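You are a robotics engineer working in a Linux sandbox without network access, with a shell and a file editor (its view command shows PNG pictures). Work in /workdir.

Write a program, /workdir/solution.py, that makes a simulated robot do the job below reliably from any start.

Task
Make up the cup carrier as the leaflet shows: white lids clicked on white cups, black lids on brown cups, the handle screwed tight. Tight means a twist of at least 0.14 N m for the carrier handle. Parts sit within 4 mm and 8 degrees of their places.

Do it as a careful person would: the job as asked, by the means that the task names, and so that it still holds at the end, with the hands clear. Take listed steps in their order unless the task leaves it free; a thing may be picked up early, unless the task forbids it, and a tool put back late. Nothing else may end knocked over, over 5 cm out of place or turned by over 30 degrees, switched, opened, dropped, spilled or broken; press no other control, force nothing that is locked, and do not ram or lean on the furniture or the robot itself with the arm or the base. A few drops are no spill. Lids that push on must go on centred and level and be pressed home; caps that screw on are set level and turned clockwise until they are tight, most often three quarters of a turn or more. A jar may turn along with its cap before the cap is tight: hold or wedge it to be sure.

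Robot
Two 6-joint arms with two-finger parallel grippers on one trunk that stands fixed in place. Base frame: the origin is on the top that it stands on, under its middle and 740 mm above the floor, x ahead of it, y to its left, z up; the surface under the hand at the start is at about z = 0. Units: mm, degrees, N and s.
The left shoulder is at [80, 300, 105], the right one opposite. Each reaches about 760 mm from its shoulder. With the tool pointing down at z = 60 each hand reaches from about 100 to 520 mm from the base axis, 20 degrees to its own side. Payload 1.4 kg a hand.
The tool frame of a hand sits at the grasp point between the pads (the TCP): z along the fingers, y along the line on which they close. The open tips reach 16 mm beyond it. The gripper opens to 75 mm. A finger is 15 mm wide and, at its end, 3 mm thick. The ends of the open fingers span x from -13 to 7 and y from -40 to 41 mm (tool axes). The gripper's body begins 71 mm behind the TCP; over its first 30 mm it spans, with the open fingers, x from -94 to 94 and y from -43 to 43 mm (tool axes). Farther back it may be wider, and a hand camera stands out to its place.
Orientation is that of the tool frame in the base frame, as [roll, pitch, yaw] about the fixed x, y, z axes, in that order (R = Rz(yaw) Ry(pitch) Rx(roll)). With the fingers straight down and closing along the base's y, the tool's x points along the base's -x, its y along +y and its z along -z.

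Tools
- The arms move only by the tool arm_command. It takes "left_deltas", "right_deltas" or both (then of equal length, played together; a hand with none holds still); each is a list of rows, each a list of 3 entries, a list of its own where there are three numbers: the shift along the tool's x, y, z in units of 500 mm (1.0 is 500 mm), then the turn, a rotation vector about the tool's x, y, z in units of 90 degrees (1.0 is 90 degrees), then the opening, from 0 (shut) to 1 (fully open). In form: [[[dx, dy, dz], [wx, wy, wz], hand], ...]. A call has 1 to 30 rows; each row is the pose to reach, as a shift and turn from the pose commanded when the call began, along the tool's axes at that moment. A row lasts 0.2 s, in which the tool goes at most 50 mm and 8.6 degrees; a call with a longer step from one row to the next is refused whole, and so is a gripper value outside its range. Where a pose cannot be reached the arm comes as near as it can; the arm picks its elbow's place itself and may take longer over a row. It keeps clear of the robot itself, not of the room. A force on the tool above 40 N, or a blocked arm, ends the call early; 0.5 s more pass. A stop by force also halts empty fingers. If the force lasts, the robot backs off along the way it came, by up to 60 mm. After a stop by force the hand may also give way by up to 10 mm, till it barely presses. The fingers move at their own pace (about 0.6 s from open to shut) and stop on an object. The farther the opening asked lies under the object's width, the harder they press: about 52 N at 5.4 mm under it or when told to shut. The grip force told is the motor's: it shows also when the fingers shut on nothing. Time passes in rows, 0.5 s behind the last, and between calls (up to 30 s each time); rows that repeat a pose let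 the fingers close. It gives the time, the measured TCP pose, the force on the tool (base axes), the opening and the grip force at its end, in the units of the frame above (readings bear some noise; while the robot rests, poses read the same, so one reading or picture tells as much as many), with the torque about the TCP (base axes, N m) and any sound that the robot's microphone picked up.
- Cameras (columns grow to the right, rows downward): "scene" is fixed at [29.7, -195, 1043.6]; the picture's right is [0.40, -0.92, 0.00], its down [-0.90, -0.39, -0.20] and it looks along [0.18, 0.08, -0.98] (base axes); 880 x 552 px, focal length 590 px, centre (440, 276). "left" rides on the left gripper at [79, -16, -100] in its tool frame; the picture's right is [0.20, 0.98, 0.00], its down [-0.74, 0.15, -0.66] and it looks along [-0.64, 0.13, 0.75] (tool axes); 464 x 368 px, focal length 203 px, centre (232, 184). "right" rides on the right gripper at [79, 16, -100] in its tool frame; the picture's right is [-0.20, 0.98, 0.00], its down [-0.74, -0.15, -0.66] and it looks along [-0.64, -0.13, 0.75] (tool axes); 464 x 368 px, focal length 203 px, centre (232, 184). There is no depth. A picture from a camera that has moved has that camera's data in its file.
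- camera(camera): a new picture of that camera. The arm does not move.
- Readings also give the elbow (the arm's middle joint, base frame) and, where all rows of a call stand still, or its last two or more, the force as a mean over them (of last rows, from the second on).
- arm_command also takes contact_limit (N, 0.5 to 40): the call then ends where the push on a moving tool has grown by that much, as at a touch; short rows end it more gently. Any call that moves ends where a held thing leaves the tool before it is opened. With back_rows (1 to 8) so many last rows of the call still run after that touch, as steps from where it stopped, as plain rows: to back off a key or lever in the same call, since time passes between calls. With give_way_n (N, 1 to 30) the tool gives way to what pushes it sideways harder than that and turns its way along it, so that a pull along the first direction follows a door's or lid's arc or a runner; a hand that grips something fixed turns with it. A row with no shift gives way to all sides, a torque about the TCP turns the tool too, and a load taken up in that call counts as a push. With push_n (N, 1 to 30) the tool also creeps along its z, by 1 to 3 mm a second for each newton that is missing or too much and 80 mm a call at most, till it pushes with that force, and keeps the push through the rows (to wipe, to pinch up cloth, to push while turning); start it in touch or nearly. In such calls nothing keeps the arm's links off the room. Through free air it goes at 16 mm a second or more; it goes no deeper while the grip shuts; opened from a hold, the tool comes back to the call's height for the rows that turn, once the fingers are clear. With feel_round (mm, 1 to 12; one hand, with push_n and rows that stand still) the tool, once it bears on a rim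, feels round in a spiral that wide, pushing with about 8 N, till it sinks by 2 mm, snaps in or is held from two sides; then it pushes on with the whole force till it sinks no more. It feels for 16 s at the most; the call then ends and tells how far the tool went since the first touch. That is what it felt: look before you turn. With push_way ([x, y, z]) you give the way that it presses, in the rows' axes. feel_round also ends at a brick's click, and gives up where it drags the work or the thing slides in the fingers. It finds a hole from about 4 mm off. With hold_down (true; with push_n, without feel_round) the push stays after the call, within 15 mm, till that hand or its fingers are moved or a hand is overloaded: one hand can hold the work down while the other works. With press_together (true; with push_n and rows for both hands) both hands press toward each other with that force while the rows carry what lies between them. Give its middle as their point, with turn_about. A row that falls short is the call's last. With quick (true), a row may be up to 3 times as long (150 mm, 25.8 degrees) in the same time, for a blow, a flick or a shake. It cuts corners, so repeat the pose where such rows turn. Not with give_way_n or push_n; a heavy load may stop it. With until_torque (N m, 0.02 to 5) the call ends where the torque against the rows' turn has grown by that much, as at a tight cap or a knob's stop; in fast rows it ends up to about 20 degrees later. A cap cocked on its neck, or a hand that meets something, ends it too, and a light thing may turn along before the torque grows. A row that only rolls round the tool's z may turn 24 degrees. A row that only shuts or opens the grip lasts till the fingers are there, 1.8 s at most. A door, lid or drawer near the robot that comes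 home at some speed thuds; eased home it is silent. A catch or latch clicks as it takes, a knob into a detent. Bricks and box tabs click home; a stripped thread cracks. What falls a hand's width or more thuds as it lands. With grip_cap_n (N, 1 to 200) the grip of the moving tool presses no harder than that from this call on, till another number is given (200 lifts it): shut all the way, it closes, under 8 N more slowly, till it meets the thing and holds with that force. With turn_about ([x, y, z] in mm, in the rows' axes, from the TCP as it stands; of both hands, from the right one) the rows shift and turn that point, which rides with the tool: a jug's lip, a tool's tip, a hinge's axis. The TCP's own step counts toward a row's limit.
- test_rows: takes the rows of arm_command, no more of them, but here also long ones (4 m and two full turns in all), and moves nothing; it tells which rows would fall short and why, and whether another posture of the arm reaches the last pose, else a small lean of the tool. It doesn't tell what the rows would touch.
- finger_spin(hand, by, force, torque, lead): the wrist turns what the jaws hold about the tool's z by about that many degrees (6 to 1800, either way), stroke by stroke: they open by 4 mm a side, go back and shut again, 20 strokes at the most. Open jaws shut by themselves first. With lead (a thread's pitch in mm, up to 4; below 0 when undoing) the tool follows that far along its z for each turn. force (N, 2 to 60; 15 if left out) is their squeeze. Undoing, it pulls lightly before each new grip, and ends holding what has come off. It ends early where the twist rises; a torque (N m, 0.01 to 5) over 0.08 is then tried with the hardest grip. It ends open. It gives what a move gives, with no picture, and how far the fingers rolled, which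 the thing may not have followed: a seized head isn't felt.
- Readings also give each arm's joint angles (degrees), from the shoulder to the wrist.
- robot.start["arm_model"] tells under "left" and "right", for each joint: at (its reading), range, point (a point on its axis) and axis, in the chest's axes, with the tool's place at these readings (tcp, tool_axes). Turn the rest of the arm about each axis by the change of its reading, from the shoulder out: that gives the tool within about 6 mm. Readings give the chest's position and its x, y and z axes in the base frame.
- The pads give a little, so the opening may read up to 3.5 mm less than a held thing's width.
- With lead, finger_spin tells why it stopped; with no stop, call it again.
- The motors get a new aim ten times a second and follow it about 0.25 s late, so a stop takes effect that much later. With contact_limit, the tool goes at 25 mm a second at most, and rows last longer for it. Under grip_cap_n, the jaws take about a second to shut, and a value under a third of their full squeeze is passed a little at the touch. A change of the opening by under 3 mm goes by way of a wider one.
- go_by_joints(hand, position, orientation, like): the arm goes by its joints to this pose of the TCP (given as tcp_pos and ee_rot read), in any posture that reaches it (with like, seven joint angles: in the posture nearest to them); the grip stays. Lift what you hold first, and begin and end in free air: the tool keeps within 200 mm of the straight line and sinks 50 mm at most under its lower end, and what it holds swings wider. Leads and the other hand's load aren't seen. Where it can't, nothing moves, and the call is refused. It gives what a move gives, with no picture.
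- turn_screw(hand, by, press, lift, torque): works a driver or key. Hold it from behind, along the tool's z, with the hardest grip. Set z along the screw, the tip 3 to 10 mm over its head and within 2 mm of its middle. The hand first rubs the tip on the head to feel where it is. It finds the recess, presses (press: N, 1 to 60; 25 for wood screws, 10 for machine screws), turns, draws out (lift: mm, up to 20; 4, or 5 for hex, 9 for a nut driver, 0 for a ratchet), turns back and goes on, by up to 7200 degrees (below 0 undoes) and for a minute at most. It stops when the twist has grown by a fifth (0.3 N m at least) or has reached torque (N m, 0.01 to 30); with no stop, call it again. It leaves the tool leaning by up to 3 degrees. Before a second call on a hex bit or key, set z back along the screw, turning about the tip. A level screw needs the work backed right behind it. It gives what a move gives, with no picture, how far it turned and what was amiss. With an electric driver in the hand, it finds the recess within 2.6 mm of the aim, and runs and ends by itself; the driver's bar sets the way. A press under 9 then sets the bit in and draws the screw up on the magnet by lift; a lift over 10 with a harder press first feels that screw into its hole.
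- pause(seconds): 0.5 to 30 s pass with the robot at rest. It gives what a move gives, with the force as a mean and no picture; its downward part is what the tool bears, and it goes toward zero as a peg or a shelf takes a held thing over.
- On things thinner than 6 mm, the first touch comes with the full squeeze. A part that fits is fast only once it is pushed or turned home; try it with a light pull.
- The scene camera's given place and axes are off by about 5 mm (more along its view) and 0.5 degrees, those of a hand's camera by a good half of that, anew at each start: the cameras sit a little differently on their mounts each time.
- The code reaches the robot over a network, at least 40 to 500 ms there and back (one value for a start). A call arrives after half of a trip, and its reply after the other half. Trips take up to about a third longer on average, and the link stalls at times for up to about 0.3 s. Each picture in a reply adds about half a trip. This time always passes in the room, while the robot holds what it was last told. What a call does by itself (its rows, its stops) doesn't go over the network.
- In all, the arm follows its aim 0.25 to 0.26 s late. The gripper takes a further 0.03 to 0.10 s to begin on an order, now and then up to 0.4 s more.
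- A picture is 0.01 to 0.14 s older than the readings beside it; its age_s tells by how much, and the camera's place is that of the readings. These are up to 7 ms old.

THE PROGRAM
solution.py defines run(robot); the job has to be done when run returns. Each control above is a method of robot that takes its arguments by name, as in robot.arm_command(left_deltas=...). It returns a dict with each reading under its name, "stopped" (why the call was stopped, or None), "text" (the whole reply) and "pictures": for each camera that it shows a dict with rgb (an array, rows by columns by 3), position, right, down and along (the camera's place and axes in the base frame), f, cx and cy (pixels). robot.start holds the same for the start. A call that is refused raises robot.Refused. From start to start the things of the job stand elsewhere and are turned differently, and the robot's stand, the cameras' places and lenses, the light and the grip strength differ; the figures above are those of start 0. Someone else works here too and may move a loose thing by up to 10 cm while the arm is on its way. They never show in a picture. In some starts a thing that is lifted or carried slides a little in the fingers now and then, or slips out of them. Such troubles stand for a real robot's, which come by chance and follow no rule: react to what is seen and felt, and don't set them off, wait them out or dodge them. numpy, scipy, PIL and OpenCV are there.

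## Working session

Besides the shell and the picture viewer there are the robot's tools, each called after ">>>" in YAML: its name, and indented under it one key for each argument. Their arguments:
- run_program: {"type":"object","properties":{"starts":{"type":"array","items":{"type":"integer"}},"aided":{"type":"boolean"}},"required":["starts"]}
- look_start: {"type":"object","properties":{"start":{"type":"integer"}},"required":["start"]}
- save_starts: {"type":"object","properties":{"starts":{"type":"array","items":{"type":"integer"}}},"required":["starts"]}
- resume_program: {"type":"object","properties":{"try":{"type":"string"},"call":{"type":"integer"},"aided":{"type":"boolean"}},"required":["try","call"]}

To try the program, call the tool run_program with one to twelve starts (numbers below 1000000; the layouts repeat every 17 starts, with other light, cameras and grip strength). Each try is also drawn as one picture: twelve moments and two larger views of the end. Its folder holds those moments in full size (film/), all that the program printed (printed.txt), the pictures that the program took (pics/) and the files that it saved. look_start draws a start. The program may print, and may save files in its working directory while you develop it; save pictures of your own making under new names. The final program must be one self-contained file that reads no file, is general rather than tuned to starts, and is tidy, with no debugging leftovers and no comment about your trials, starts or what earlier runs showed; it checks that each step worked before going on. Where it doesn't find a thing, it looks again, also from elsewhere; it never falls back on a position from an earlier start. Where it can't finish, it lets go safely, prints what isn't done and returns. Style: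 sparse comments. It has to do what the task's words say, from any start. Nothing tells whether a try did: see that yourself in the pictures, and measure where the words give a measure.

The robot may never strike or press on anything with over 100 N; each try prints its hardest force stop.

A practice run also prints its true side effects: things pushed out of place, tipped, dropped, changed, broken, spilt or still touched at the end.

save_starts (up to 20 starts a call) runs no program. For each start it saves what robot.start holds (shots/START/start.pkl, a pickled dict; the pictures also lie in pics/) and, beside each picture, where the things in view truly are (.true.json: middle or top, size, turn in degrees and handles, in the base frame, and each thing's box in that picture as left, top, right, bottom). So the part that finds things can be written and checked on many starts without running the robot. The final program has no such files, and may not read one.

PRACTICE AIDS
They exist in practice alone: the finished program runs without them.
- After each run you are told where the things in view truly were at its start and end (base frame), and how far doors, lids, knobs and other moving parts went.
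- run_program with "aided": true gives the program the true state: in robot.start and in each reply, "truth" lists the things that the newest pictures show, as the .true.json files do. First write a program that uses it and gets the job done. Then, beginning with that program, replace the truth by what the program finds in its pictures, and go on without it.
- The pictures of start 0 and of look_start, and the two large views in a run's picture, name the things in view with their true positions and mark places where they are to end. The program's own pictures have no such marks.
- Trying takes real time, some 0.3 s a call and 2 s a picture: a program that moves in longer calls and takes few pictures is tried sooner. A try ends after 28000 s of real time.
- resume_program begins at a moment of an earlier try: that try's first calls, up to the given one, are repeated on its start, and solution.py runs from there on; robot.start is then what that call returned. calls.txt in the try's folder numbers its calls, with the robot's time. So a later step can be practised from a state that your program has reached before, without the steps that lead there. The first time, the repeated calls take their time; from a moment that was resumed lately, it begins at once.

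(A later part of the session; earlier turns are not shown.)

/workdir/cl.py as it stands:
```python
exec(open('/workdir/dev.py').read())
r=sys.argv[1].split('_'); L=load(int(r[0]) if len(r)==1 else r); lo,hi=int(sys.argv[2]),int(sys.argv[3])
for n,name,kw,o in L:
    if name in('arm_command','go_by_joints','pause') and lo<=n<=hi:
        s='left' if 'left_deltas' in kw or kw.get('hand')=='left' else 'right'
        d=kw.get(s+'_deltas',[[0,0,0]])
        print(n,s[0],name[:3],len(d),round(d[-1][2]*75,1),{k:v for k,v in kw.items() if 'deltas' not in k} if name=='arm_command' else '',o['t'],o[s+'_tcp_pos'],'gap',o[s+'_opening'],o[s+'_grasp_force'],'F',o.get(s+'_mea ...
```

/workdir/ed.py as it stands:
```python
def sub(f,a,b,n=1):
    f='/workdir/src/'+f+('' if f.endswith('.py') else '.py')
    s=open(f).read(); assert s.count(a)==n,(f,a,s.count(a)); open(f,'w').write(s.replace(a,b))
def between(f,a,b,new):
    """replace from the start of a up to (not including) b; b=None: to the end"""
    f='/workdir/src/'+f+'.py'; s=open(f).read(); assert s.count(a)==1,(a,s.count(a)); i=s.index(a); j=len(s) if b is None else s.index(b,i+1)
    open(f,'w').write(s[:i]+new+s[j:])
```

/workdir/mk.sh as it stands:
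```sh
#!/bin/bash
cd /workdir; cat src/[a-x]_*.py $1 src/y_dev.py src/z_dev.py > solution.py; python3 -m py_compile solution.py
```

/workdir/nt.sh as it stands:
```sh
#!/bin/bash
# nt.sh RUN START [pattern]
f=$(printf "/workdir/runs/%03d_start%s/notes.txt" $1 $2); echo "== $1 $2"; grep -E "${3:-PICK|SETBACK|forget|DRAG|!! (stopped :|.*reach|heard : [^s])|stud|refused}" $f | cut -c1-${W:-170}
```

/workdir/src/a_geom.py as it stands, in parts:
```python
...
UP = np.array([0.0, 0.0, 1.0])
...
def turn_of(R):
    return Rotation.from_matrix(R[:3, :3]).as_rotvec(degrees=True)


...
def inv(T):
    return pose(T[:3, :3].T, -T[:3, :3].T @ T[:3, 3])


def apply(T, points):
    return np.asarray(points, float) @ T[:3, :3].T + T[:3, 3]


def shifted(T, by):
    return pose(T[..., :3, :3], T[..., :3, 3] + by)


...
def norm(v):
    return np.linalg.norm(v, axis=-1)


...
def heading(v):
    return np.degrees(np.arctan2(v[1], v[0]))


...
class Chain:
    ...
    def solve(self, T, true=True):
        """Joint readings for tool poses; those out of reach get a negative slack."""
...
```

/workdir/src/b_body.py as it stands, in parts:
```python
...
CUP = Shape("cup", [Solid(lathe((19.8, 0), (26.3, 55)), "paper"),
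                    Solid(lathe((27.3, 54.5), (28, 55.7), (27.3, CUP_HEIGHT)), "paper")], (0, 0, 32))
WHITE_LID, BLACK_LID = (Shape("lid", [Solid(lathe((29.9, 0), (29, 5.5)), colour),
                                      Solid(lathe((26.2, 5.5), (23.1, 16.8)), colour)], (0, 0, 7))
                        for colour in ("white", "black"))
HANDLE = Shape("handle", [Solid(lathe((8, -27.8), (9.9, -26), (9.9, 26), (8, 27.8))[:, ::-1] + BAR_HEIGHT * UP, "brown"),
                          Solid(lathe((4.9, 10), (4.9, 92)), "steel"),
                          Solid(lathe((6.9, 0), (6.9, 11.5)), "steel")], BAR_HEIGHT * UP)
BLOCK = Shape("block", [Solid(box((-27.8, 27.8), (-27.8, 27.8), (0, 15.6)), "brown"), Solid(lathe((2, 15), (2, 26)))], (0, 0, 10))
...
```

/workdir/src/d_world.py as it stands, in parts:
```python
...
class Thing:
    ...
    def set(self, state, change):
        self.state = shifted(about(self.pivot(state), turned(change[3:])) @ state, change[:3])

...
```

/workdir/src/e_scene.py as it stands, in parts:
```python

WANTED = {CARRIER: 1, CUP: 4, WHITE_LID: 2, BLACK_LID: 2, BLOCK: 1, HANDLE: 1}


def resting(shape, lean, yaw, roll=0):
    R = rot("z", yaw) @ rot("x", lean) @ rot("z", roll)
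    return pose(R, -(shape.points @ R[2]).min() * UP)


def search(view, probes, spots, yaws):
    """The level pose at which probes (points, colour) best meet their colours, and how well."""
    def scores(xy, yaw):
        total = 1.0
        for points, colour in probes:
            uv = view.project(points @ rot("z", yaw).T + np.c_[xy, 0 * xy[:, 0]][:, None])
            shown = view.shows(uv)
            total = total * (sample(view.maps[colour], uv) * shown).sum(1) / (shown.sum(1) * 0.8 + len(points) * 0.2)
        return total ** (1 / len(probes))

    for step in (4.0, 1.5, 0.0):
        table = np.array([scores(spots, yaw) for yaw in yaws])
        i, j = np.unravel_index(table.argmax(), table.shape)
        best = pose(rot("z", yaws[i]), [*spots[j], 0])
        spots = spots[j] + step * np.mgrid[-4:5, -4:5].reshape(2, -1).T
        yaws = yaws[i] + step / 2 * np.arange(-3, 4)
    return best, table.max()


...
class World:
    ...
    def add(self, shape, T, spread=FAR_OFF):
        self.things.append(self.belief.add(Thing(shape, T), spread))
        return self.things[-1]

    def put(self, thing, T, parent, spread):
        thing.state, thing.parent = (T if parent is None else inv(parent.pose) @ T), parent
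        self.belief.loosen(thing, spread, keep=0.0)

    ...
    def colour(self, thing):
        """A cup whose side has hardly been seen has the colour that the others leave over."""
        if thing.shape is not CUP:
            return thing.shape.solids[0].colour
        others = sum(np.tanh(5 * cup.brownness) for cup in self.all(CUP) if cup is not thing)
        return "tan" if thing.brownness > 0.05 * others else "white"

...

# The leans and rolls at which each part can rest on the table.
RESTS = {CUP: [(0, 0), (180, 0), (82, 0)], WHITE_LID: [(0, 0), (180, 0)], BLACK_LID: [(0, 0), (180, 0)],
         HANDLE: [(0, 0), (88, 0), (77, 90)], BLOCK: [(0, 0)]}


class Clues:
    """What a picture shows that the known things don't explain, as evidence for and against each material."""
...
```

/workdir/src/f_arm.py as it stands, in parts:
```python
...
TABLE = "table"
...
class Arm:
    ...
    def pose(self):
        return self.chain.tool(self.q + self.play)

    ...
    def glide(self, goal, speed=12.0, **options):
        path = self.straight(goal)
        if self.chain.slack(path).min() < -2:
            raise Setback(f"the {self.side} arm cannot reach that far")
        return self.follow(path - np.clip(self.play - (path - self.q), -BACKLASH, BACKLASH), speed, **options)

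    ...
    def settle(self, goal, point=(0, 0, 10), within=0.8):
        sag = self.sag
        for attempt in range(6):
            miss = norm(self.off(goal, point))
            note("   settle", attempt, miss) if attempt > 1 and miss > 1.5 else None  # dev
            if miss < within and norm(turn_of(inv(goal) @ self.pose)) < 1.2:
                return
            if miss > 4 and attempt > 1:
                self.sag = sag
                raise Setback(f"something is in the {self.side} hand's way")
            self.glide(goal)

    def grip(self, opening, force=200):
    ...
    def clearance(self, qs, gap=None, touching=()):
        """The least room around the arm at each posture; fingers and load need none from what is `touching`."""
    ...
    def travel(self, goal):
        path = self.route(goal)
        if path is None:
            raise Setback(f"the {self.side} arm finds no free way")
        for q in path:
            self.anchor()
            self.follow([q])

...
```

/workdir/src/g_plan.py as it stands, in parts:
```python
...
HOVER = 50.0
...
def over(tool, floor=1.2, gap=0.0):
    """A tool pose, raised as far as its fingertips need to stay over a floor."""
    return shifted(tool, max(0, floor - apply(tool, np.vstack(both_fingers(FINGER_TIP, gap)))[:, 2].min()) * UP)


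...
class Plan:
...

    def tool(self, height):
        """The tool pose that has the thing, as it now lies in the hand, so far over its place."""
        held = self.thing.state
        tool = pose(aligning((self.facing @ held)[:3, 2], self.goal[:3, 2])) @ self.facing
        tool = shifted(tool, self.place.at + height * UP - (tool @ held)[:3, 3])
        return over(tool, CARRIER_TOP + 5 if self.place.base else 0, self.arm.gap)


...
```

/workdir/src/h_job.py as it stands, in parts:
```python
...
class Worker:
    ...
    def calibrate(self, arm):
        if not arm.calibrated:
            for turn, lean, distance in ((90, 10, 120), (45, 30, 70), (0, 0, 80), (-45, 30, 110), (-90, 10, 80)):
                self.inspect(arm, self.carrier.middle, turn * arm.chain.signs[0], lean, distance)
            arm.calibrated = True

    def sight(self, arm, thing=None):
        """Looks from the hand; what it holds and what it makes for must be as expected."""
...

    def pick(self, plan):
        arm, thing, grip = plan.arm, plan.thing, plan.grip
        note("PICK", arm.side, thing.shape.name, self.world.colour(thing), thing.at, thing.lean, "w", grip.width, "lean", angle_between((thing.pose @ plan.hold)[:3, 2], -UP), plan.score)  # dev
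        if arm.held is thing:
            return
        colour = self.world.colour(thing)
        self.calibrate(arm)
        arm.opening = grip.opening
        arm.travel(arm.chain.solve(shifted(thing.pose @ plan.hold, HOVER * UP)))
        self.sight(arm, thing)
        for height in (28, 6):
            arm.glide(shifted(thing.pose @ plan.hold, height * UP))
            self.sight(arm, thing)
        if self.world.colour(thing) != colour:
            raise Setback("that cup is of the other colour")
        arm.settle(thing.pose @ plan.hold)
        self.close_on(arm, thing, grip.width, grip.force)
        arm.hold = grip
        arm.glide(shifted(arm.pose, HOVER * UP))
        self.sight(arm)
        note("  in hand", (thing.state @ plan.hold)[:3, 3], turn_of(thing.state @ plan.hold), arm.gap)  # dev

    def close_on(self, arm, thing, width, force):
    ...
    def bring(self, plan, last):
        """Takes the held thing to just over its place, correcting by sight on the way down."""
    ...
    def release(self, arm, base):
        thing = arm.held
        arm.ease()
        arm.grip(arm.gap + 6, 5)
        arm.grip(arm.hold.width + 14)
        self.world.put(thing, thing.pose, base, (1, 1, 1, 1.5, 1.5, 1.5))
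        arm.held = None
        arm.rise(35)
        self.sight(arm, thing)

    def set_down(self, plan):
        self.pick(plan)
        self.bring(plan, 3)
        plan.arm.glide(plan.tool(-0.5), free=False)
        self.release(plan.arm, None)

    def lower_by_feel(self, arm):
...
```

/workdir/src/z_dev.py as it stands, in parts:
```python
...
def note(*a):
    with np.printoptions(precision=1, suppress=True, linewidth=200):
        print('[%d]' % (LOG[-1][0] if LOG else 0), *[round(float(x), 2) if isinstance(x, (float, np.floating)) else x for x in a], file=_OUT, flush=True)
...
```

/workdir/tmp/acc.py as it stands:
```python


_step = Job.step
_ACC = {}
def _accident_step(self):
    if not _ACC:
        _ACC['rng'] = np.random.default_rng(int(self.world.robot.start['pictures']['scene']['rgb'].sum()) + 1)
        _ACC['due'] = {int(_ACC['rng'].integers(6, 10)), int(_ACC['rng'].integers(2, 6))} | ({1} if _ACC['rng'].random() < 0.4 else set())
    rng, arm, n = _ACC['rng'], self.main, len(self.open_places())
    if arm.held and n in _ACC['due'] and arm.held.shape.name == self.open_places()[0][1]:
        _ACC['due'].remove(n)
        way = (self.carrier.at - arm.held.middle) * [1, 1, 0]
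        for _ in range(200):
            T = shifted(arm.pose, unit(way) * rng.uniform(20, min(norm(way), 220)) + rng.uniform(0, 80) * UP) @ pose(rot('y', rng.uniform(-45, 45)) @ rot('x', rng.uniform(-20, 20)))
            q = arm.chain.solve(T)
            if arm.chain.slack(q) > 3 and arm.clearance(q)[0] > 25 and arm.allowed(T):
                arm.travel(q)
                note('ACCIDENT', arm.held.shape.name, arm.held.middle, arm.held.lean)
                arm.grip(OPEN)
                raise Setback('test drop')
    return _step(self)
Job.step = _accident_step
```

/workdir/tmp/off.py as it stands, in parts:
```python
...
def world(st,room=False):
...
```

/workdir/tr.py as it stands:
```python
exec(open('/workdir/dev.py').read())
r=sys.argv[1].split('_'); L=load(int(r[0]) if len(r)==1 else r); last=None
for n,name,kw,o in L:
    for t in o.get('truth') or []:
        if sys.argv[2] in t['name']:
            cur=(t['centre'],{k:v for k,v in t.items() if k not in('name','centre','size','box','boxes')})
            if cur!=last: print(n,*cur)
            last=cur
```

>>> run_program:
  starts: [11,5,13,6]
  aided: true

```text
start 11: the program ran to its end; ended at 1104 s after 636 calls; force stops 0; side effects: none; picture: runs/020_start11/film.png
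truly, at the start (base frame, mm): cup carrier middle [323.0, -219.0, 24.0], turned -44.0 degrees; tasting cup middle [148.0, -188.0, 29.0], turned -177.0 degrees; tasting cup middle [428.0, -123.0, 29.0], turned 133.0 degrees; tasting cup middle [183.0, -80.0, 29.0], turned -40.0 degrees; tasting cup middle [266.0, 72.0, 29.0], turned 61.0 degrees; sip lid middle [551.0, -251.0, 9.0], turned 55.0 degrees; sip lid middle [420.0, -345.0, 9.0], turned -7.0 degrees; sip lid middle [428.0, -464.0, 9.0], turned -175.0 degrees; sip lid middle [489.0, -313.0, 9.0], turned -47.0 degrees; carrier handle middle [412.0, -356.0, 22.0], turned 9.0 degrees; leaflet middle [586.0, -36.0, 133.0], turned -52.0 degrees
truly, at the end (base frame, mm): cup carrier middle [328.0, -219.0, 24.0], turned -47.0 degrees; tasting cup middle [387.0, -221.0, 35.0], turned -165.0 degrees; tasting cup middle [326.0, -278.0, 35.0], turned 95.0 degrees; tasting cup middle [271.0, -216.0, 35.0], turned -85.0 degrees; tasting cup middle [331.0, -161.0, 35.0], turned 8.0 degrees; sip lid middle [387.0, -221.0, 67.0], turned 30.0 degrees; sip lid middle [326.0, -278.0, 67.0], turned -26.0 degrees; sip lid middle [271.0, -216.0, 67.0], turned -120.0 degrees; sip lid middle [331.0, -161.0, 67.0], turned -66.0 degrees; carrier handle middle [328.0, -219.0, 94.0], turned -63.0 degrees; peg block middle [583.0, -463.0, 13.0], turned -45.0 degrees; leaflet middle [586.0, -36.0, 133.0], turned -52.0 degrees
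Looking again: something is in the right hand's way
The carrier is made up.
cpu 108

start 5: the program ran to its end; ended at 1087 s after 575 calls; force stops 0; side effects: none; picture: runs/020_start5/film.png
truly, at the start (base frame, mm): cup carrier middle [299.0, -285.0, 24.0], turned 55.0 degrees; tasting cup middle [313.0, -71.0, 29.0], turned 162.0 degrees; tasting cup middle [305.0, 171.0, 29.0], turned -104.0 degrees; tasting cup middle [456.0, -182.0, 29.0], turned -97.0 degrees; tasting cup middle [225.0, -123.0, 29.0], turned 24.0 degrees; sip lid middle [603.0, -264.0, 9.0], turned -73.0 degrees; sip lid middle [421.0, -421.0, 9.0], turned -158.0 degrees; sip lid middle [528.0, -368.0, 9.0], turned -43.0 degrees; sip lid middle [638.0, -534.0, 9.0], turned -18.0 degrees; carrier handle middle [603.0, -328.0, 55.0], turned -32.0 degrees; peg block middle [619.0, -428.0, 13.0], turned -45.0 degrees; leaflet middle [599.0, 9.0, 133.0], turned -38.0 degrees
truly, at the end (base frame, mm): cup carrier middle [303.0, -283.0, 24.0], turned 52.0 degrees; tasting cup middle [297.0, -225.0, 35.0], turned 118.0 degrees; tasting cup middle [246.0, -289.0, 35.0], turned 150.0 degrees; tasting cup middle [310.0, -341.0, 35.0], turned -150.0 degrees; tasting cup middle [362.0, -276.0, 35.0], turned -38.0 degrees; sip lid middle [310.0, -341.0, 67.0], turned 77.0 degrees; sip lid middle [362.0, -276.0, 67.0], turned -163.0 degrees; sip lid middle [297.0, -225.0, 67.0], turned -60.0 degrees; sip lid middle [246.0, -289.0, 67.0], turned -97.0 degrees; carrier handle middle [303.0, -283.0, 94.0], turned 12.0 degrees; peg block middle [619.0, -428.0, 13.0], turned -45.0 degrees
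Looking again: the right arm stopped: stopped in row 25 (right hand): the held thing left the tool; the commanded pose is now the measured one
The carrier is made up.
cpu 72

start 13: the program ran to its end; ended at 885 s after 550 calls; force stops 0; side effects: none; picture: runs/020_start13/film.png
truly, at the start (base frame, mm): cup carrier middle [308.0, -259.0, 24.0], turned -18.0 degrees; tasting cup middle [164.0, -94.0, 29.0], turned -164.0 degrees; tasting cup middle [222.0, 5.0, 29.0], turned -48.0 degrees; tasting cup middle [270.0, 107.0, 29.0], turned 70.0 degrees; tasting cup middle [151.0, 94.0, 29.0], turned 136.0 degrees; sip lid middle [452.0, -102.0, 9.0], turned -17.0 degrees; sip lid middle [529.0, -165.0, 9.0], turned -12.0 degrees; sip lid middle [588.0, -296.0, 9.0], turned 158.0 degrees; sip lid middle [534.0, -455.0, 9.0], turned -127.0 degrees; carrier handle middle [695.0, -419.0, 55.0], turned -55.0 degrees; leaflet middle [533.0, 94.0, 133.0], turned -52.0 degrees; peg block middle [619.0, -428.0, 13.0], turned -45.0 degrees
truly, at the end (base frame, mm): cup carrier middle [311.0, -256.0, 24.0], turned -21.0 degrees; tasting cup middle [258.0, -280.0, 35.0], turned 103.0 degrees; tasting cup middle [335.0, -310.0, 35.0], turned -80.0 degrees; tasting cup middle [363.0, -232.0, 35.0], turned 5.0 degrees; tasting cup middle [288.0, -204.0, 35.0], turned 59.0 degrees; sip lid middle [258.0, -280.0, 67.0], turned 6.0 degrees; sip lid middle [288.0, -204.0, 67.0], turned 13.0 degrees; sip lid middle [363.0, -232.0, 67.0], turned 179.0 degrees; sip lid middle [335.0, -310.0, 67.0], turned -124.0 degrees; carrier handle middle [311.0, -256.0, 94.0], turned 27.0 degrees; leaflet middle [533.0, 94.0, 133.0], turned -52.0 degrees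; peg block middle [619.0, -428.0, 13.0], turned -45.0 degrees
Looking again: something is in the right hand's way
The carrier is made up.
cpu 50

start 6: the program ran to its end; ended at 1052 s after 584 calls; force stops 0; side effects: none; picture: runs/020_start6/film.png
truly, at the start (base frame, mm): cup carrier middle [283.0, -290.0, 24.0], turned 79.0 degrees; tasting cup middle [351.0, -100.0, 29.0], turned -27.0 degrees; tasting cup middle [235.0, -12.0, 29.0], turned -173.0 degrees; tasting cup middle [221.0, -126.0, 29.0], turned -40.0 degrees; tasting cup middle [127.0, 35.0, 29.0], turned 170.0 degrees; sip lid middle [436.0, -155.0, 9.0], turned 172.0 degrees; sip lid middle [491.0, -243.0, 9.0], turned 62.0 degrees; sip lid middle [548.0, -501.0, 9.0], turned 44.0 degrees; sip lid middle [443.0, -416.0, 9.0], turned 141.0 degrees; carrier handle middle [579.0, -567.0, 9.0], turned -9.0 degrees; peg block middle [619.0, -428.0, 13.0], turned -45.0 degrees; leaflet middle [539.0, 70.0, 133.0], turned -51.0 degrees
truly, at the end (base frame, mm): cup carrier middle [285.0, -286.0, 24.0], turned 76.0 degrees; tasting cup middle [315.0, -335.0, 35.0], turned -59.0 degrees; tasting cup middle [335.0, -256.0, 35.0], turned 166.0 degrees; tasting cup middle [255.0, -235.0, 35.0], turned -117.0 degrees; tasting cup middle [236.0, -316.0, 35.0], turned 51.0 degrees; sip lid middle [255.0, -235.0, 67.0], turned -159.0 degrees; sip lid middle [236.0, -316.0, 67.0], turned 29.0 degrees; sip lid middle [315.0, -335.0, 67.0], turned 20.0 degrees; sip lid middle [335.0, -256.0, 67.0], turned 152.0 degrees; carrier handle middle [285.0, -286.0, 94.0], turned 124.0 degrees; leaflet middle [539.0, 70.0, 133.0], turned -51.0 degrees; peg block middle [619.0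, -428.0, 13.0], turned -45.0 degrees
The carrier is made up.
cpu 72
```

```bash
cd /workdir; for s in 11 5 13 6; do ./nt.sh 20 $s "SETBACK|forget|settle|found.*(False|m)|PICK.*handle|stud"; done
```

```text
== 20 11
[23]   found cup [ 173.2 -601.4   32. ] 0 True 0.38 mmmm
[23]   found cup [ 171.1 -599.6   24.4] 82 True 0.41 mmmm
[23]   found cup [ 176.2 -599.6   31.1] 88 False 0.4 mmmm
[23]   found cup [ 168.7 -603.2   25. ] 180 True 0.35 mmmm
[23]   found cup [ 178.5 -603.2   37.1] 25 False 0.39 mmmm
[23]   found handle [ 409.3 -308.4   21.4] 88 False 0.69 ssss
[23]   found lid [ 165.6 -604.2    7. ] 0 True 0.41 mmmm
[23]   found lid [ 171.6 -591.3   25.8] 105 False 0.5 mmmm
[23]   found lid [ 191.1 -628.7    7. ] 0 True 0.41 mmmm
[23]   found lid [ 175.7 -594.    27. ] 99 False 0.51 mmmm
[23]   found lid [ 156.2 -589.8    9.8] 180 True 0.39 mmmm
[23]   forget handle [ 425.7 -407.    19.1]
[23]   forget cup [ 431.5 -119.4   -0. ]
[36]   found handle [ 409.6 -308.5   21.3] 88 False 0.69 ssssssss
[164]    settle 3 2.0
[203]    settle 2 1.67
[282] PICK right handle brown [ 426.1 -406.9   21.7] 90.04 w 10 lean 15.0 -36.78
[294]    settle 4 1.56
[339]    settle 2 1.61
[349] PICK right handle brown [ 406.4 -451.4    1.8] 85.62 w 10 lean 15.0 -25.52
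[360]    settle 2 12.02
[360] SETBACK something is in the right hand's way []
[379] PICK right handle brown [ 406.8 -451.8   -3.7] 82.57 w 56 lean 27.57 -14.61
[406]    settle 2 2.13
[410]   on stud [ 0.2  0.1 -0.5] 0.21 [ 0.6 -0.1  0.4]
[427]    settle 2 1.74
== 20 5
[22]   found cup [ 603.7 -422.    32. ] 0 True 0.74 sm
[22]   found cup [ 603.9 -422.1   32. ] 0 True 0.7 sm
[22]   found lid [ 522.1 -357.5    7. ] 0 True 1.04 ssm
[22]   found lid [ 522.1 -357.6    7. ] 0 True 1.04 ssm
[126]    settle 2 1.61
[129]    settle 5 1.6
[278]    settle 2 1.83
[288] SETBACK the right arm stopped: stopped in row 25 (right hand): the held thing left the tool; the commanded pose is now the measured one []
[291]   forget lid [ 287.4 -278.9  132.4]
[311]   found lid [ 293.9 -276.    71. ] 5 False 0.77 sssss
[311]   forget lid [ 294.5 -276.1   64. ]
[321]   found lid [ 294.8 -276.    71.6] 7 False 0.76 ssssmsss
[321]   found lid [ 294.8 -276.    71.6] 7 False 0.76 ssssmsss
[355] PICK right handle brown [ 598.1 -316.7   -0. ] 0.07 w 20 lean 39.95 -9.38
[363]    settle 2 1.9
[364]    settle 3 3.02
[365]    settle 4 2.36
[366]    settle 5 1.86
[384]    settle 4 1.74
[388]   on stud [0.5 0.4 0.8] 0.1 [ 0.3 -0.4  0.3]
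== 20 13
[78]    settle 2 2.2
[303] PICK right handle brown [ 693.7 -418.2    0. ] 0.06 w 20 lean 69.96 -17.34
[313]    settle 2 4.06
[313] SETBACK something is in the right hand's way []
[332] PICK right handle brown [ 693.8 -418.4    0. ] 0.04 w 20 lean 69.96 -17.33
[359]    settle 2 2.15
[362]    settle 5 2.53
[365]   on stud [-0.   0.  -0.2] 0.09 [0.1 0.1 0.3]
== 20 6
[80]    settle 2 1.62
[83]    settle 5 1.53
[115]    settle 2 1.74
[165]    settle 2 2.07
[191]    settle 5 1.66
[267]    settle 3 1.75
[320] PICK right handle brown [ 585.1 -510.2    5.5] 87.63 w 20 lean 35.0 -37.77
[341]    settle 4 2.72
[354] PICK right handle brown [ 392.2 -455.7    4.8] 86.74 w 56 lean 16.75 -18.68
[365]    settle 2 2.73
[380]    settle 2 3.47
[382]    settle 4 2.84
[383]    settle 5 1.57
[389]   on stud [-0.4  0.3  0.2] 0.15 [-0.3 -0.   0.6]
[450]    settle 2 1.84
```

```bash
cd /workdir; ./nt.sh 20 11 "." | sed -n '/^\[28[0-9]\]/,/^\[39[0-9]\]/p' | grep -v found | head -40; python3 cl.py 20_11 349 364;  python3 tr.py 20_11 "carrier handle" | sed -n 1,40p | cut -c1-150
```

```text
[282] PICK right handle brown [ 426.1 -406.9   21.7] 90.04 w 10 lean 15.0 -36.78
[294]    settle 4 1.56
[298]   closed 8.2 59.1
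[300]   in hand [ 0.3 -0.  -0.5] [ 0.  -0.2  0.1] 8.2
[316] PICK right lid black [ 423.4 -340.8   -0.2] 0.05 w 60 lean 9.95 -8.3
[327]   closed 59.6 17.8
[329]   in hand [ 1.3 -0.  -0.3] [-0.1 -0.5  0. ] 59.6
[339]    settle 2 1.61
[341]   !! heard : snap
[342]   clicked True [ 0.2 -0.1 -0.1] 4
[349] PICK right handle brown [ 406.4 -451.4    1.8] 85.62 w 10 lean 15.0 -25.52
[360]    settle 2 12.02
[360] SETBACK something is in the right hand's way []
[379] PICK right handle brown [ 406.8 -451.8   -3.7] 82.57 w 56 lean 27.57 -14.61
[392]   closed 54.8 59.5
350 r arm 5 34.0 {} 567.9 [315.4, -277.4, 139.1] gap 33.8 0.1 F [-0.3, -0.17, -0.86] -0.02  
351 r arm 28 34.0 {} 574.1 [353.4, -388.4, 114.1] gap 33.8 0.1 F [0.8, -0.2, 0.6] -0.01  
352 r arm 18 34.0 {} 578.4 [347.2, -476.4, 103.9] gap 33.8 0.2 F [-0.42, 0.44, 0.26] 0.04  
353 r arm 5 34.0 {} 580.0 [349.7, -479.0, 72.4] gap 33.8 0.0 F [0.05, 0.07, 0.66] -0.02  
355 r arm 6 34.0 {} 582.1 [351.6, -482.1, 47.6] gap 33.8 0.1 F [0.38, -0.11, 0.36] -0.01  
357 r arm 6 34.0 {} 584.3 [350.7, -482.3, 25.6] gap 33.8 0.1 F [0.27, 0.53, 0.82] 0.01  
359 r arm 17 34.0 {} 588.6 [350.0, -476.3, 20.7] gap 33.8 0.3 F [-2.54, 0.28, 8.09] 0.03  
360 r arm 5 34.0 {} 590.3 [349.8, -476.5, 20.4] gap 33.8 0.6 F [-4.77, 1.65, 12.72] -0.03  
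361 r arm 9 34.0 {} 592.7 [350.5, -477.0, 60.6] gap 33.8 0.0 F [0.06, 0.06, -1.16] 0.03  
362 r arm 22 34.0 {} 597.8 [108.9, -484.5, 210.2] gap 33.8 0.2 F [0.3, 0.13, -0.8] 0.02  
364 r arm 11 34.0 {} 601.0 [64.8, -495.0, 209.6] gap 33.8 0.1 F [0.39, 0.13, 0.17] 0.0  
0 [412.0, -356.0, 22.0] {'yaw': 9.0, 'tilt': 90, 'foot_top_z': [0.0, 44.0]}
299 [411.0, -356.0, 68.0] {'yaw': 9.0, 'tilt': 90, 'foot_top_z': [47.0, 90.0]}
301 [406.0, -355.0, 107.0] {'yaw': 9.0, 'tilt': 91, 'foot_top_z': [82.0, 131.0]}
302 [345.0, -468.0, 109.0] {'yaw': 111.0, 'tilt': 91, 'foot_top_z': [87.0, 131.0]}
303 [350.0, -480.0, 109.0] {'yaw': 120.0, 'tilt': 92, 'foot_top_z': [86.0, 131.0]}
304 [354.0, -482.0, 69.0] {'yaw': 119.0, 'tilt': 90, 'foot_top_z': [48.0, 91.0]}
306 [355.0, -483.0, 56.0] {'yaw': 119.0, 'tilt': 90, 'foot_top_z': [34.0, 77.0]}
308 [355.0, -483.0, 28.0] {'yaw': 119.0, 'tilt': 90, 'foot_top_z': [6.0, 50.0]}
310 [354.0, -483.0, 24.0] {'yaw': 118.0, 'tilt': 90, 'foot_top_z': [2.0, 46.0]}
311 [354.0, -482.0, 21.0] {'yaw': 119.0, 'tilt': 90, 'foot_top_z': [-1.0, 42.0]}
312 [354.0, -483.0, 21.0] {'yaw': 119.0, 'tilt': 90, 'foot_top_z': [-1.0, 42.0]}
313 [357.0, -484.0, 9.0] {'yaw': 123.0, 'tilt': 88, 'foot_top_z': [-3.0, 20.0]}
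393 [358.0, -484.0, 57.0] {'yaw': 122.0, 'tilt': 88, 'foot_top_z': [45.0, 69.0]}
396 [354.0, -477.0, 124.0] {'yaw': 123.0, 'tilt': 88, 'foot_top_z': [108.0, 140.0]}
397 [324.0, -285.0, 150.0] {'yaw': -129.0, 'tilt': 48, 'foot_top_z': [92.0, 208.0]}
398 [296.0, -224.0, 179.0] {'yaw': -61.0, 'tilt': 8, 'foot_top_z': [122.0, 236.0]}
399 [319.0, -219.0, 129.0] {'yaw': -60.0, 'tilt': 2, 'foot_top_z': [73.0, 184.0]}
401 [323.0, -220.0, 124.0] {'yaw': -61.0, 'tilt': 1, 'foot_top_z': [69.0, 180.0]}
403 [323.0, -219.0, 110.0] {'yaw': -60.0, 'tilt': 1, 'foot_top_z': [55.0, 165.0]}
405 [322.0, -218.0, 106.0] {'yaw': -60.0, 'tilt': 1, 'foot_top_z': [50.0, 161.0]}
406 [325.0, -219.0, 107.0] {'yaw': -60.0, 'tilt': 0, 'foot_top_z': [52.0, 162.0]}
407 [324.0, -220.0, 107.0] {'yaw': -60.0, 'tilt': 0, 'foot_top_z': [52.0, 162.0]}
408 [323.0, -219.0, 106.0] {'yaw': -61.0, 'tilt': 1, 'foot_top_z': [50.0, 161.0]}
409 [324.0, -219.0, 98.0] {'yaw': -60.0, 'tilt': 0, 'foot_top_z': [42.0, 153.0]}
412 [324.0, -219.0, 97.0] {'yaw': -60.0, 'tilt': 0, 'foot_top_z': [42.0, 152.0]}
413 [324.0, -219.0, 97.0] {'yaw': -74.0, 'tilt': 0, 'foot_top_z': [42.0, 152.0]}
414 [324.0, -219.0, 97.0] {'yaw': -88.0, 'tilt': 0, 'foot_top_z': [42.0, 152.0]}
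415 [325.0, -219.0, 97.0] {'yaw': -102.0, 'tilt': 0, 'foot_top_z': [42.0, 152.0]}
416 [326.0, -219.0, 97.0] {'yaw': -116.0, 'tilt': 0, 'foot_top_z': [42.0, 152.0]}
417 [327.0, -219.0, 97.0] {'yaw': -130.0, 'tilt': 0, 'foot_top_z': [42.0, 152.0]}
418 [327.0, -219.0, 97.0] {'yaw': -140.0, 'tilt': 0, 'foot_top_z': [42.0, 152.0]}
436 [327.0, -219.0, 97.0] {'yaw': -153.0, 'tilt': 0, 'foot_top_z': [42.0, 152.0]}
437 [327.0, -219.0, 97.0] {'yaw': -168.0, 'tilt': 0, 'foot_top_z': [42.0, 152.0]}
438 [327.0, -219.0, 97.0] {'yaw': 178.0, 'tilt': 0, 'foot_top_z': [42.0, 152.0]}
439 [327.0, -219.0, 97.0] {'yaw': 164.0, 'tilt': 0, 'foot_top_z': [42.0, 152.0]}
440 [327.0, -219.0, 97.0] {'yaw': 150.0, 'tilt': 0, 'foot_top_z': [42.0, 152.0]}
441 [327.0, -219.0, 97.0] {'yaw': 137.0, 'tilt': 0, 'foot_top_z': [42.0, 152.0]}
442 [327.0, -219.0, 97.0] {'yaw': 122.0, 'tilt': 0, 'foot_top_z': [42.0, 152.0]}
443 [327.0, -219.0, 97.0] {'yaw': 108.0, 'tilt': 0, 'foot_top_z': [42.0, 152.0]}
444 [327.0, -219.0, 97.0] {'yaw': 95.0, 'tilt': 0, 'foot_top_z': [42.0, 152.0]}
```

```bash
cd /workdir; python3 - <<'E'
from ed import *
sub('f_arm','if miss > 4 and attempt > 1:','if miss > 5.5 and attempt > 1:')
sub('e_scene','''def search(view, probes''','''def settled(thing):
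    """The pose that a thing takes when it is let go on the table."""
    lean = min((lean for lean, roll in RESTS[thing.shape] if not roll), key=lambda lean: abs(lean - thing.lean))
    T = resting(thing.shape, lean, heading(thing.pose[:, 2]) + 90 if lean % 180 else heading(thing.pose[:, 0]))
    return shifted(T, (thing.middle - apply(T, thing.shape.middle)) * [1, 1, 0])


def search(view, probes''')
sub('e_scene','''# The leans and rolls at which each part can rest on the table.
RESTS = {CUP: [(0, 0), (180, 0), (82, 0)], WHITE_LID: [(0, 0), (180, 0)], BLACK_LID: [(0, 0), (180, 0)],
         HANDLE: [(0, 0), (88, 0), (77, 90)], BLOCK: [(0, 0)]}


''','')
sub('e_scene','''HANDLE: 1}
''','''HANDLE: 1}
# The leans and rolls at which each part can rest on the table.
RESTS = {CUP: [(0, 0), (180, 0), (82, 0)], WHITE_LID: [(0, 0), (180, 0)], BLACK_LID: [(0, 0), (180, 0)],
         HANDLE: [(0, 0), (88, 0), (77, 90)], BLOCK: [(0, 0)]}
''')
sub('h_job','''        self.world.put(thing, thing.pose, base, (1, 1, 1, 1.5, 1.5, 1.5))
''','''        if base:
            self.world.put(thing, thing.pose, base, (1, 1, 1, 1.5, 1.5, 1.5))
        else:
            self.world.put(thing, settled(thing), None, (4, 4, 0.15, 0.15, 0.15, 5))
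''')
between('h_job','''        colour = self.world.colour(thing)
''','''        self.close_on(arm, thing, grip''','''        colour, planned = self.world.colour(thing), plan.grasp(0)
        self.calibrate(arm)
        arm.opening = grip.opening
        arm.travel(arm.chain.solve(plan.grasp(HOVER)))
        for height in (28, 6, 0):
            self.sight(arm, thing)
            room = arm.clearance(arm.chain.solve(plan.grasp(0)), grip.opening, (thing, TABLE))[0]
            if self.world.colour(thing) != colour or room < 0 or norm(turn_of(inv(planned) @ plan.grasp(0))) > 10:
                note("  REPLAN", room, turn_of(inv(planned) @ plan.grasp(0)))  # dev
                arm.glide(shifted(arm.pose, (28 - height) * UP))
                return
            if height:
                arm.glide(plan.grasp(height))
        arm.settle(plan.grasp(0))
''')
sub('h_job','''    def pick(self, plan):
''','''    def pick(self, plan):
        """Takes a thing up, unless a closer look shows that the plan doesn't suit."""
''')
sub('g_plan','''    def tool(self, height):''','''    def grasp(self, height):
        """The tool pose so far over the hold on the thing as it now lies."""
        return shifted(over(self.thing.pose @ self.hold, 0.6, self.grip.opening), height * UP)

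    def tool(self, height):''')
sub('h_job','''        self.pick(plan)
        self.bring(plan, 3)
        plan.arm.glide(plan.tool(-0.5), free=False)
        self.release(plan.arm, None)
''','''        if not plan.arm.held:
            self.pick(plan)
        if plan.arm.held:
            self.bring(plan, 3)
            plan.arm.glide(plan.tool(-0.5), free=False)
            self.release(plan.arm, plan.place.base)
''')
sub('h_job','''        if arm.held is thing:
            return
        colour''','''        colour''')
sub('h_job','''        self.bring(plan, 3)
        plan.arm.glide(plan.tool(-0.5), free=False)
        self.release(plan.arm, self.carrier)
''','''        self.set_down(plan)
''')
E
./mk.sh tmp/acc.py; sed -i 's/PICK|SETBACK|forget|DRAG/PICK|SETBACK|forget|DRAG|REPLAN|ACCID/' nt.sh; grep -n "cleared" src/h_job.py
```

```text
302:        self.cleared = set()
391:                        and t.shape not in (CARRIER, BLOCK) and t not in self.cleared
395:                self.cleared.add(other)
```

```bash
cd /workdir; python3 - <<'E'
from ed import *
sub('h_job','self.cleared = set()','self.cleared = []')
sub('h_job','t not in self.cleared','self.cleared.count(t) < 2')
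sub('h_job','self.cleared.add(other)','self.cleared.append(other)')
E
./mk.sh tmp/acc.py
```

```text
(no output)
```

>>> run_program:
  starts: [0,1,2,7,8,9]
  aided: true

```text
start 0: the program ran to its end; ended at 1839 s after 531 calls; force stops 0; side effects: none; picture: runs/021_start0/film.png
truly, at the start (base frame, mm): cup carrier middle [268.0, -162.0, 24.0], turned 64.0 degrees; tasting cup middle [112.0, -67.0, 29.0], turned -27.0 degrees; tasting cup middle [50.0, 89.0, 29.0], turned 94.0 degrees; tasting cup middle [428.0, -91.0, 29.0], turned 165.0 degrees; tasting cup middle [348.0, -16.0, 29.0], turned -47.0 degrees; sip lid middle [484.0, -459.0, 9.0], turned 70.0 degrees; sip lid middle [428.0, -264.0, 9.0], turned -9.0 degrees; sip lid middle [292.0, -407.0, 9.0], turned -21.0 degrees; sip lid middle [602.0, -269.0, 9.0], turned 57.0 degrees; carrier handle middle [497.0, -168.0, 55.0], turned 6.0 degrees; peg block middle [583.0, -392.0, 13.0], turned -45.0 degrees; leaflet middle [522.0, 77.0, 133.0], turned -47.0 degrees
truly, at the end (base frame, mm): cup carrier middle [268.0, -162.0, 24.0], turned 64.0 degrees; tasting cup middle [250.0, -107.0, 35.0], turned 33.0 degrees; tasting cup middle [214.0, -180.0, 35.0], turned 93.0 degrees; tasting cup middle [287.0, -216.0, 35.0], turned 173.0 degrees; tasting cup middle [323.0, -142.0, 35.0], turned -75.0 degrees; sip lid middle [250.0, -107.0, 67.0], turned 112.0 degrees; sip lid middle [422.0, -282.0, 9.0], turned -30.0 degrees; sip lid middle [205.0, -259.0, 9.0], turned 94.0 degrees; sip lid middle [602.0, -269.0, 9.0], turned 57.0 degrees; carrier handle middle [497.0, -168.0, 55.0], turned 6.0 degrees; leaflet middle [522.0, 77.0, 133.0], turned -47.0 degrees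; peg block middle [583.0, -392.0, 13.0], turned -45.0 degrees
Looking again: test drop
Looking again: there is no way to take the cup
Looking again: test drop
Looking again: there is no way to take the lid
Looking again: there is no way to take the lid
Looking again: there is no way to take the lid
Looking again: there is no way to take the lid
Looking again: there is no way to take the lid
Looking again: there is no way to take the lid
Looking again: there is no way to take the lid
Looking again: there is no way to take the lid
Looking again: there is no way to take the lid
Looking again: there is no way to take the lid
Not done: white lid, black lid, black lid, brown handle
cpu 1314

start 1: the program ran to its end; ended at 1341 s after 303 calls; force stops 0; side effects: none; picture: runs/021_start1/film.png
truly, at the start (base frame, mm): cup carrier middle [320.0, -214.0, 24.0], turned -44.0 degrees; tasting cup middle [208.0, -118.0, 29.0], turned 101.0 degrees; tasting cup middle [132.0, 70.0, 29.0], turned -86.0 degrees; tasting cup middle [292.0, -34.0, 29.0], turned -131.0 degrees; tasting cup middle [206.0, 16.0, 29.0], turned 20.0 degrees; sip lid middle [491.0, -235.0, 9.0], turned 138.0 degrees; sip lid middle [260.0, -377.0, 9.0], turned -177.0 degrees; sip lid middle [477.0, -427.0, 9.0], turned 94.0 degrees; sip lid middle [643.0, -290.0, 9.0], turned -108.0 degrees; carrier handle middle [579.0, -452.0, 55.0], turned 54.0 degrees; peg block middle [556.0, -504.0, 13.0], turned -66.0 degrees; leaflet middle [464.0, 41.0, 133.0], turned -45.0 degrees
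truly, at the end (base frame, mm): cup carrier middle [320.0, -214.0, 24.0], turned -44.0 degrees; tasting cup middle [261.0, -215.0, 35.0], turned 20.0 degrees; tasting cup middle [132.0, 70.0, 29.0], turned -86.0 degrees; tasting cup middle [319.0, -161.0, 53.0], turned -94.0 degrees; tasting cup middle [206.0, 16.0, 29.0], turned 20.0 degrees; sip lid middle [491.0, -235.0, 9.0], turned 138.0 degrees; sip lid middle [260.0, -377.0, 9.0], turned -177.0 degrees; sip lid middle [477.0, -427.0, 9.0], turned 94.0 degrees; sip lid middle [643.0, -290.0, 9.0], turned -108.0 degrees; carrier handle middle [579.0, -452.0, 55.0], turned 54.0 degrees; leaflet middle [464.0, 41.0, 133.0], turned -45.0 degrees; peg block middle [556.0, -504.0, 13.0], turned -66.0 degrees
Looking again: test drop
Looking again: there is no way to take the cup
Looking again: there is no way to take the cup
Looking again: there is no way to take the cup
Looking again: there is no way to take the cup
Looking again: there is no way to take the cup
Looking again: there is no way to take the cup
Looking again: there is no way to take the cup
Looking again: there is no way to take the cup
Looking again: there is no way to take the cup
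Looking again: there is no way to take the cup
Looking again: there is no way to take the cup
Looking again: there is no way to take the cup
Not done: white cup, tan cup, tan cup, white lid, white lid, black lid, black lid, brown handle
cpu 917

start 2: the program ran to its end; ended at 961 s after 363 calls; force stops 0; side effects: none; picture: runs/021_start2/film.png
truly, at the start (base frame, mm): cup carrier middle [251.0, -155.0, 24.0], turned -116.0 degrees; tasting cup middle [81.0, -80.0, 29.0], turned -150.0 degrees; tasting cup middle [353.0, 46.0, 29.0], turned 31.0 degrees; tasting cup middle [50.0, 104.0, 29.0], turned 134.0 degrees; tasting cup middle [144.0, -23.0, 29.0], turned -28.0 degrees; sip lid middle [519.0, -158.0, 9.0], turned 4.0 degrees; sip lid middle [287.0, -347.0, 9.0], turned -49.0 degrees; sip lid middle [450.0, -444.0, 9.0], turned -123.0 degrees; sip lid middle [669.0, -137.0, 9.0], turned 114.0 degrees; carrier handle middle [477.0, -205.0, 55.0], turned -116.0 degrees; peg block middle [583.0, -392.0, 13.0], turned -45.0 degrees; leaflet middle [513.0, 111.0, 133.0], turned -42.0 degrees
truly, at the end (base frame, mm): cup carrier middle [251.0, -155.0, 24.0], turned -116.0 degrees; tasting cup middle [232.0, -102.0, 35.0], turned 138.0 degrees; tasting cup middle [353.0, 46.0, 29.0], turned 31.0 degrees; tasting cup middle [424.0, -315.0, 23.0], turned 81.0 degrees; tasting cup middle [181.0, -1.0, 23.0], turned -93.0 degrees; sip lid middle [519.0, -158.0, 9.0], turned 4.0 degrees; sip lid middle [287.0, -347.0, 9.0], turned -49.0 degrees; sip lid middle [450.0, -444.0, 9.0], turned -123.0 degrees; sip lid middle [669.0, -137.0, 9.0], turned 114.0 degrees; carrier handle middle [477.0, -205.0, 55.0], turned -116.0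 degrees; leaflet middle [513.0, 111.0, 133.0], turned -42.0 degrees; peg block middle [583.0, -392.0, 13.0], turned -45.0 degrees
Looking again: something is in the right hand's way
Looking again: test drop
Looking again: a cup is not where it was
Looking again: there is no way to take the cup
Looking again: there is no way to take the cup
Looking again: there is no way to take the cup
Looking again: there is no way to take the cup
Looking again: there is no way to take the cup
Looking again: there is no way to take the cup
Looking again: there is no way to take the cup
Looking again: there is no way to take the cup
Looking again: there is no way to take the cup
Looking again: there is no way to take the cup
Not done: white cup, tan cup, tan cup, white lid, white lid, black lid, black lid, brown handle
cpu 347

start 7: the program ran to its end; ended at 1837 s after 675 calls; force stops 0; side effects: none; picture: runs/021_start7/film.png
truly, at the start (base frame, mm): cup carrier middle [383.0, 150.0, 24.0], turned 86.0 degrees; tasting cup middle [152.0, 169.0, 29.0], turned 31.0 degrees; tasting cup middle [530.0, 250.0, 29.0], turned -40.0 degrees; tasting cup middle [695.0, 264.0, 29.0], turned -98.0 degrees; tasting cup middle [373.0, 399.0, 29.0], turned 163.0 degrees; sip lid middle [31.0, 136.0, 9.0], turned 133.0 degrees; sip lid middle [243.0, 34.0, 9.0], turned -170.0 degrees; sip lid middle [53.0, -130.0, 9.0], turned -177.0 degrees; sip lid middle [232.0, -104.0, 9.0], turned -54.0 degrees; carrier handle middle [142.0, -20.0, 55.0], turned 24.0 degrees; leaflet middle [535.0, -65.0, 133.0], turned -132.0 degrees; peg block middle [113.0, -50.0, 13.0], turned -119.0 degrees
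truly, at the end (base frame, mm): cup carrier middle [383.0, 150.0, 24.0], turned 86.0 degrees; tasting cup middle [344.0, 194.0, 35.0], turned 21.0 degrees; tasting cup middle [426.0, 190.0, 35.0], turned -85.0 degrees; tasting cup middle [422.0, 106.0, 35.0], turned -93.0 degrees; tasting cup middle [279.0, 198.0, 23.0], turned -156.0 degrees; sip lid middle [31.0, 136.0, 9.0], turned 133.0 degrees; sip lid middle [228.0, 23.0, 9.0], turned -59.0 degrees; sip lid middle [53.0, -130.0, 9.0], turned -177.0 degrees; sip lid middle [232.0, -104.0, 9.0], turned -54.0 degrees; carrier handle middle [142.0, -20.0, 55.0], turned 24.0 degrees; peg block middle [113.0, -50.0, 13.0], turned -119.0 degrees; leaflet middle [535.0, -65.0, 133.0], turned -132.0 degrees
Looking again: test drop
Looking again: a cup is missing
Looking again: a cup is not where it was
Looking again: there is no way to take the cup
Looking again: there is no way to take the cup
Looking again: there is no way to take the cup
Looking again: there is no way to take the cup
Looking again: there is no way to take the cup
Looking again: the left arm stopped: stopped in row 13 (left hand): the held thing left the tool; the commanded pose is now the measured one
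Looking again: a cup is not where it was
Looking again: there is no way to take the cup
Looking again: there is no way to take the cup
Looking again: there is no way to take the cup
Not done: tan cup, white lid, white lid, black lid, black lid, brown handle
cpu 789

start 8: the program ran to its end; ended at 1102 s after 610 calls; force stops 0; side effects: none; picture: runs/021_start8/film.png
truly, at the start (base frame, mm): cup carrier middle [369.0, -173.0, 24.0], turned 166.0 degrees; tasting cup middle [225.0, -347.0, 29.0], turned 160.0 degrees; tasting cup middle [141.0, -200.0, 29.0], turned -63.0 degrees; tasting cup middle [220.0, 16.0, 29.0], turned -176.0 degrees; tasting cup middle [133.0, -54.0, 29.0], turned 47.0 degrees; sip lid middle [527.0, -252.0, 9.0], turned -30.0 degrees; sip lid middle [344.0, -480.0, 9.0], turned 89.0 degrees; sip lid middle [453.0, -601.0, 9.0], turned -43.0 degrees; sip lid middle [503.0, -368.0, 9.0], turned -70.0 degrees; carrier handle middle [437.0, -488.0, 55.0], turned 50.0 degrees; leaflet middle [545.0, 8.0, 133.0], turned -38.0 degrees; peg block middle [583.0, -463.0, 13.0], turned -45.0 degrees
truly, at the end (base frame, mm): cup carrier middle [371.0, -173.0, 24.0], turned 163.0 degrees; tasting cup middle [424.0, -145.0, 35.0], turned -115.0 degrees; tasting cup middle [400.0, -224.0, 35.0], turned -52.0 degrees; tasting cup middle [321.0, -199.0, 35.0], turned 128.0 degrees; tasting cup middle [344.0, -122.0, 35.0], turned 54.0 degrees; sip lid middle [321.0, -199.0, 67.0], turned -36.0 degrees; sip lid middle [400.0, -224.0, 67.0], turned 135.0 degrees; sip lid middle [424.0, -145.0, 67.0], turned 12.0 degrees; sip lid middle [344.0, -122.0, 67.0], turned -37.0 degrees; carrier handle middle [371.0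, -173.0, 94.0], turned 132.0 degrees; peg block middle [583.0, -463.0, 13.0], turned -45.0 degrees; leaflet middle [545.0, 8.0, 133.0], turned -38.0 degrees
Looking again: a cup is not where it was
Looking again: test drop
Looking again: test drop
The carrier is made up.
cpu 83

start 9: the program ran to its end; ended at 1203 s after 702 calls; force stops 0; side effects: none; picture: runs/021_start9/film.png
truly, at the start (base frame, mm): cup carrier middle [299.0, -174.0, 24.0], turned -152.0 degrees; tasting cup middle [158.0, -93.0, 29.0], turned 104.0 degrees; tasting cup middle [306.0, 36.0, 29.0], turned 19.0 degrees; tasting cup middle [203.0, 131.0, 29.0], turned -80.0 degrees; tasting cup middle [148.0, 23.0, 29.0], turned 115.0 degrees; sip lid middle [481.0, -131.0, 9.0], turned -28.0 degrees; sip lid middle [558.0, -223.0, 9.0], turned 128.0 degrees; sip lid middle [396.0, -9.0, 9.0], turned -122.0 degrees; sip lid middle [413.0, -482.0, 9.0], turned -28.0 degrees; carrier handle middle [487.0, -274.0, 55.0], turned -54.0 degrees; peg block middle [548.0, -357.0, 13.0], turned -45.0 degrees; leaflet middle [527.0, 72.0, 133.0], turned -45.0 degrees
truly, at the end (base frame, mm): cup carrier middle [299.0, -173.0, 24.0], turned -156.0 degrees; tasting cup middle [320.0, -119.0, 35.0], turned 27.0 degrees; tasting cup middle [245.0, -153.0, 35.0], turned 26.0 degrees; tasting cup middle [280.0, -226.0, 35.0], turned -177.0 degrees; tasting cup middle [353.0, -193.0, 35.0], turned 42.0 degrees; sip lid middle [320.0, -119.0, 67.0], turned 57.0 degrees; sip lid middle [245.0, -153.0, 67.0], turned 93.0 degrees; sip lid middle [280.0, -226.0, 67.0], turned -154.0 degrees; sip lid middle [353.0, -193.0, 67.0], turned -24.0 degrees; carrier handle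 middle [299.0, -173.0, 94.0], turned 42.0 degrees; peg block middle [548.0, -357.0, 13.0], turned -45.0 degrees; leaflet middle [527.0, 72.0, 133.0], turned -45.0 degrees
Looking again: a cup is not where it was
Looking again: test drop
Looking again: test drop
Looking again: test drop
The carrier is made up.
cpu 104
```

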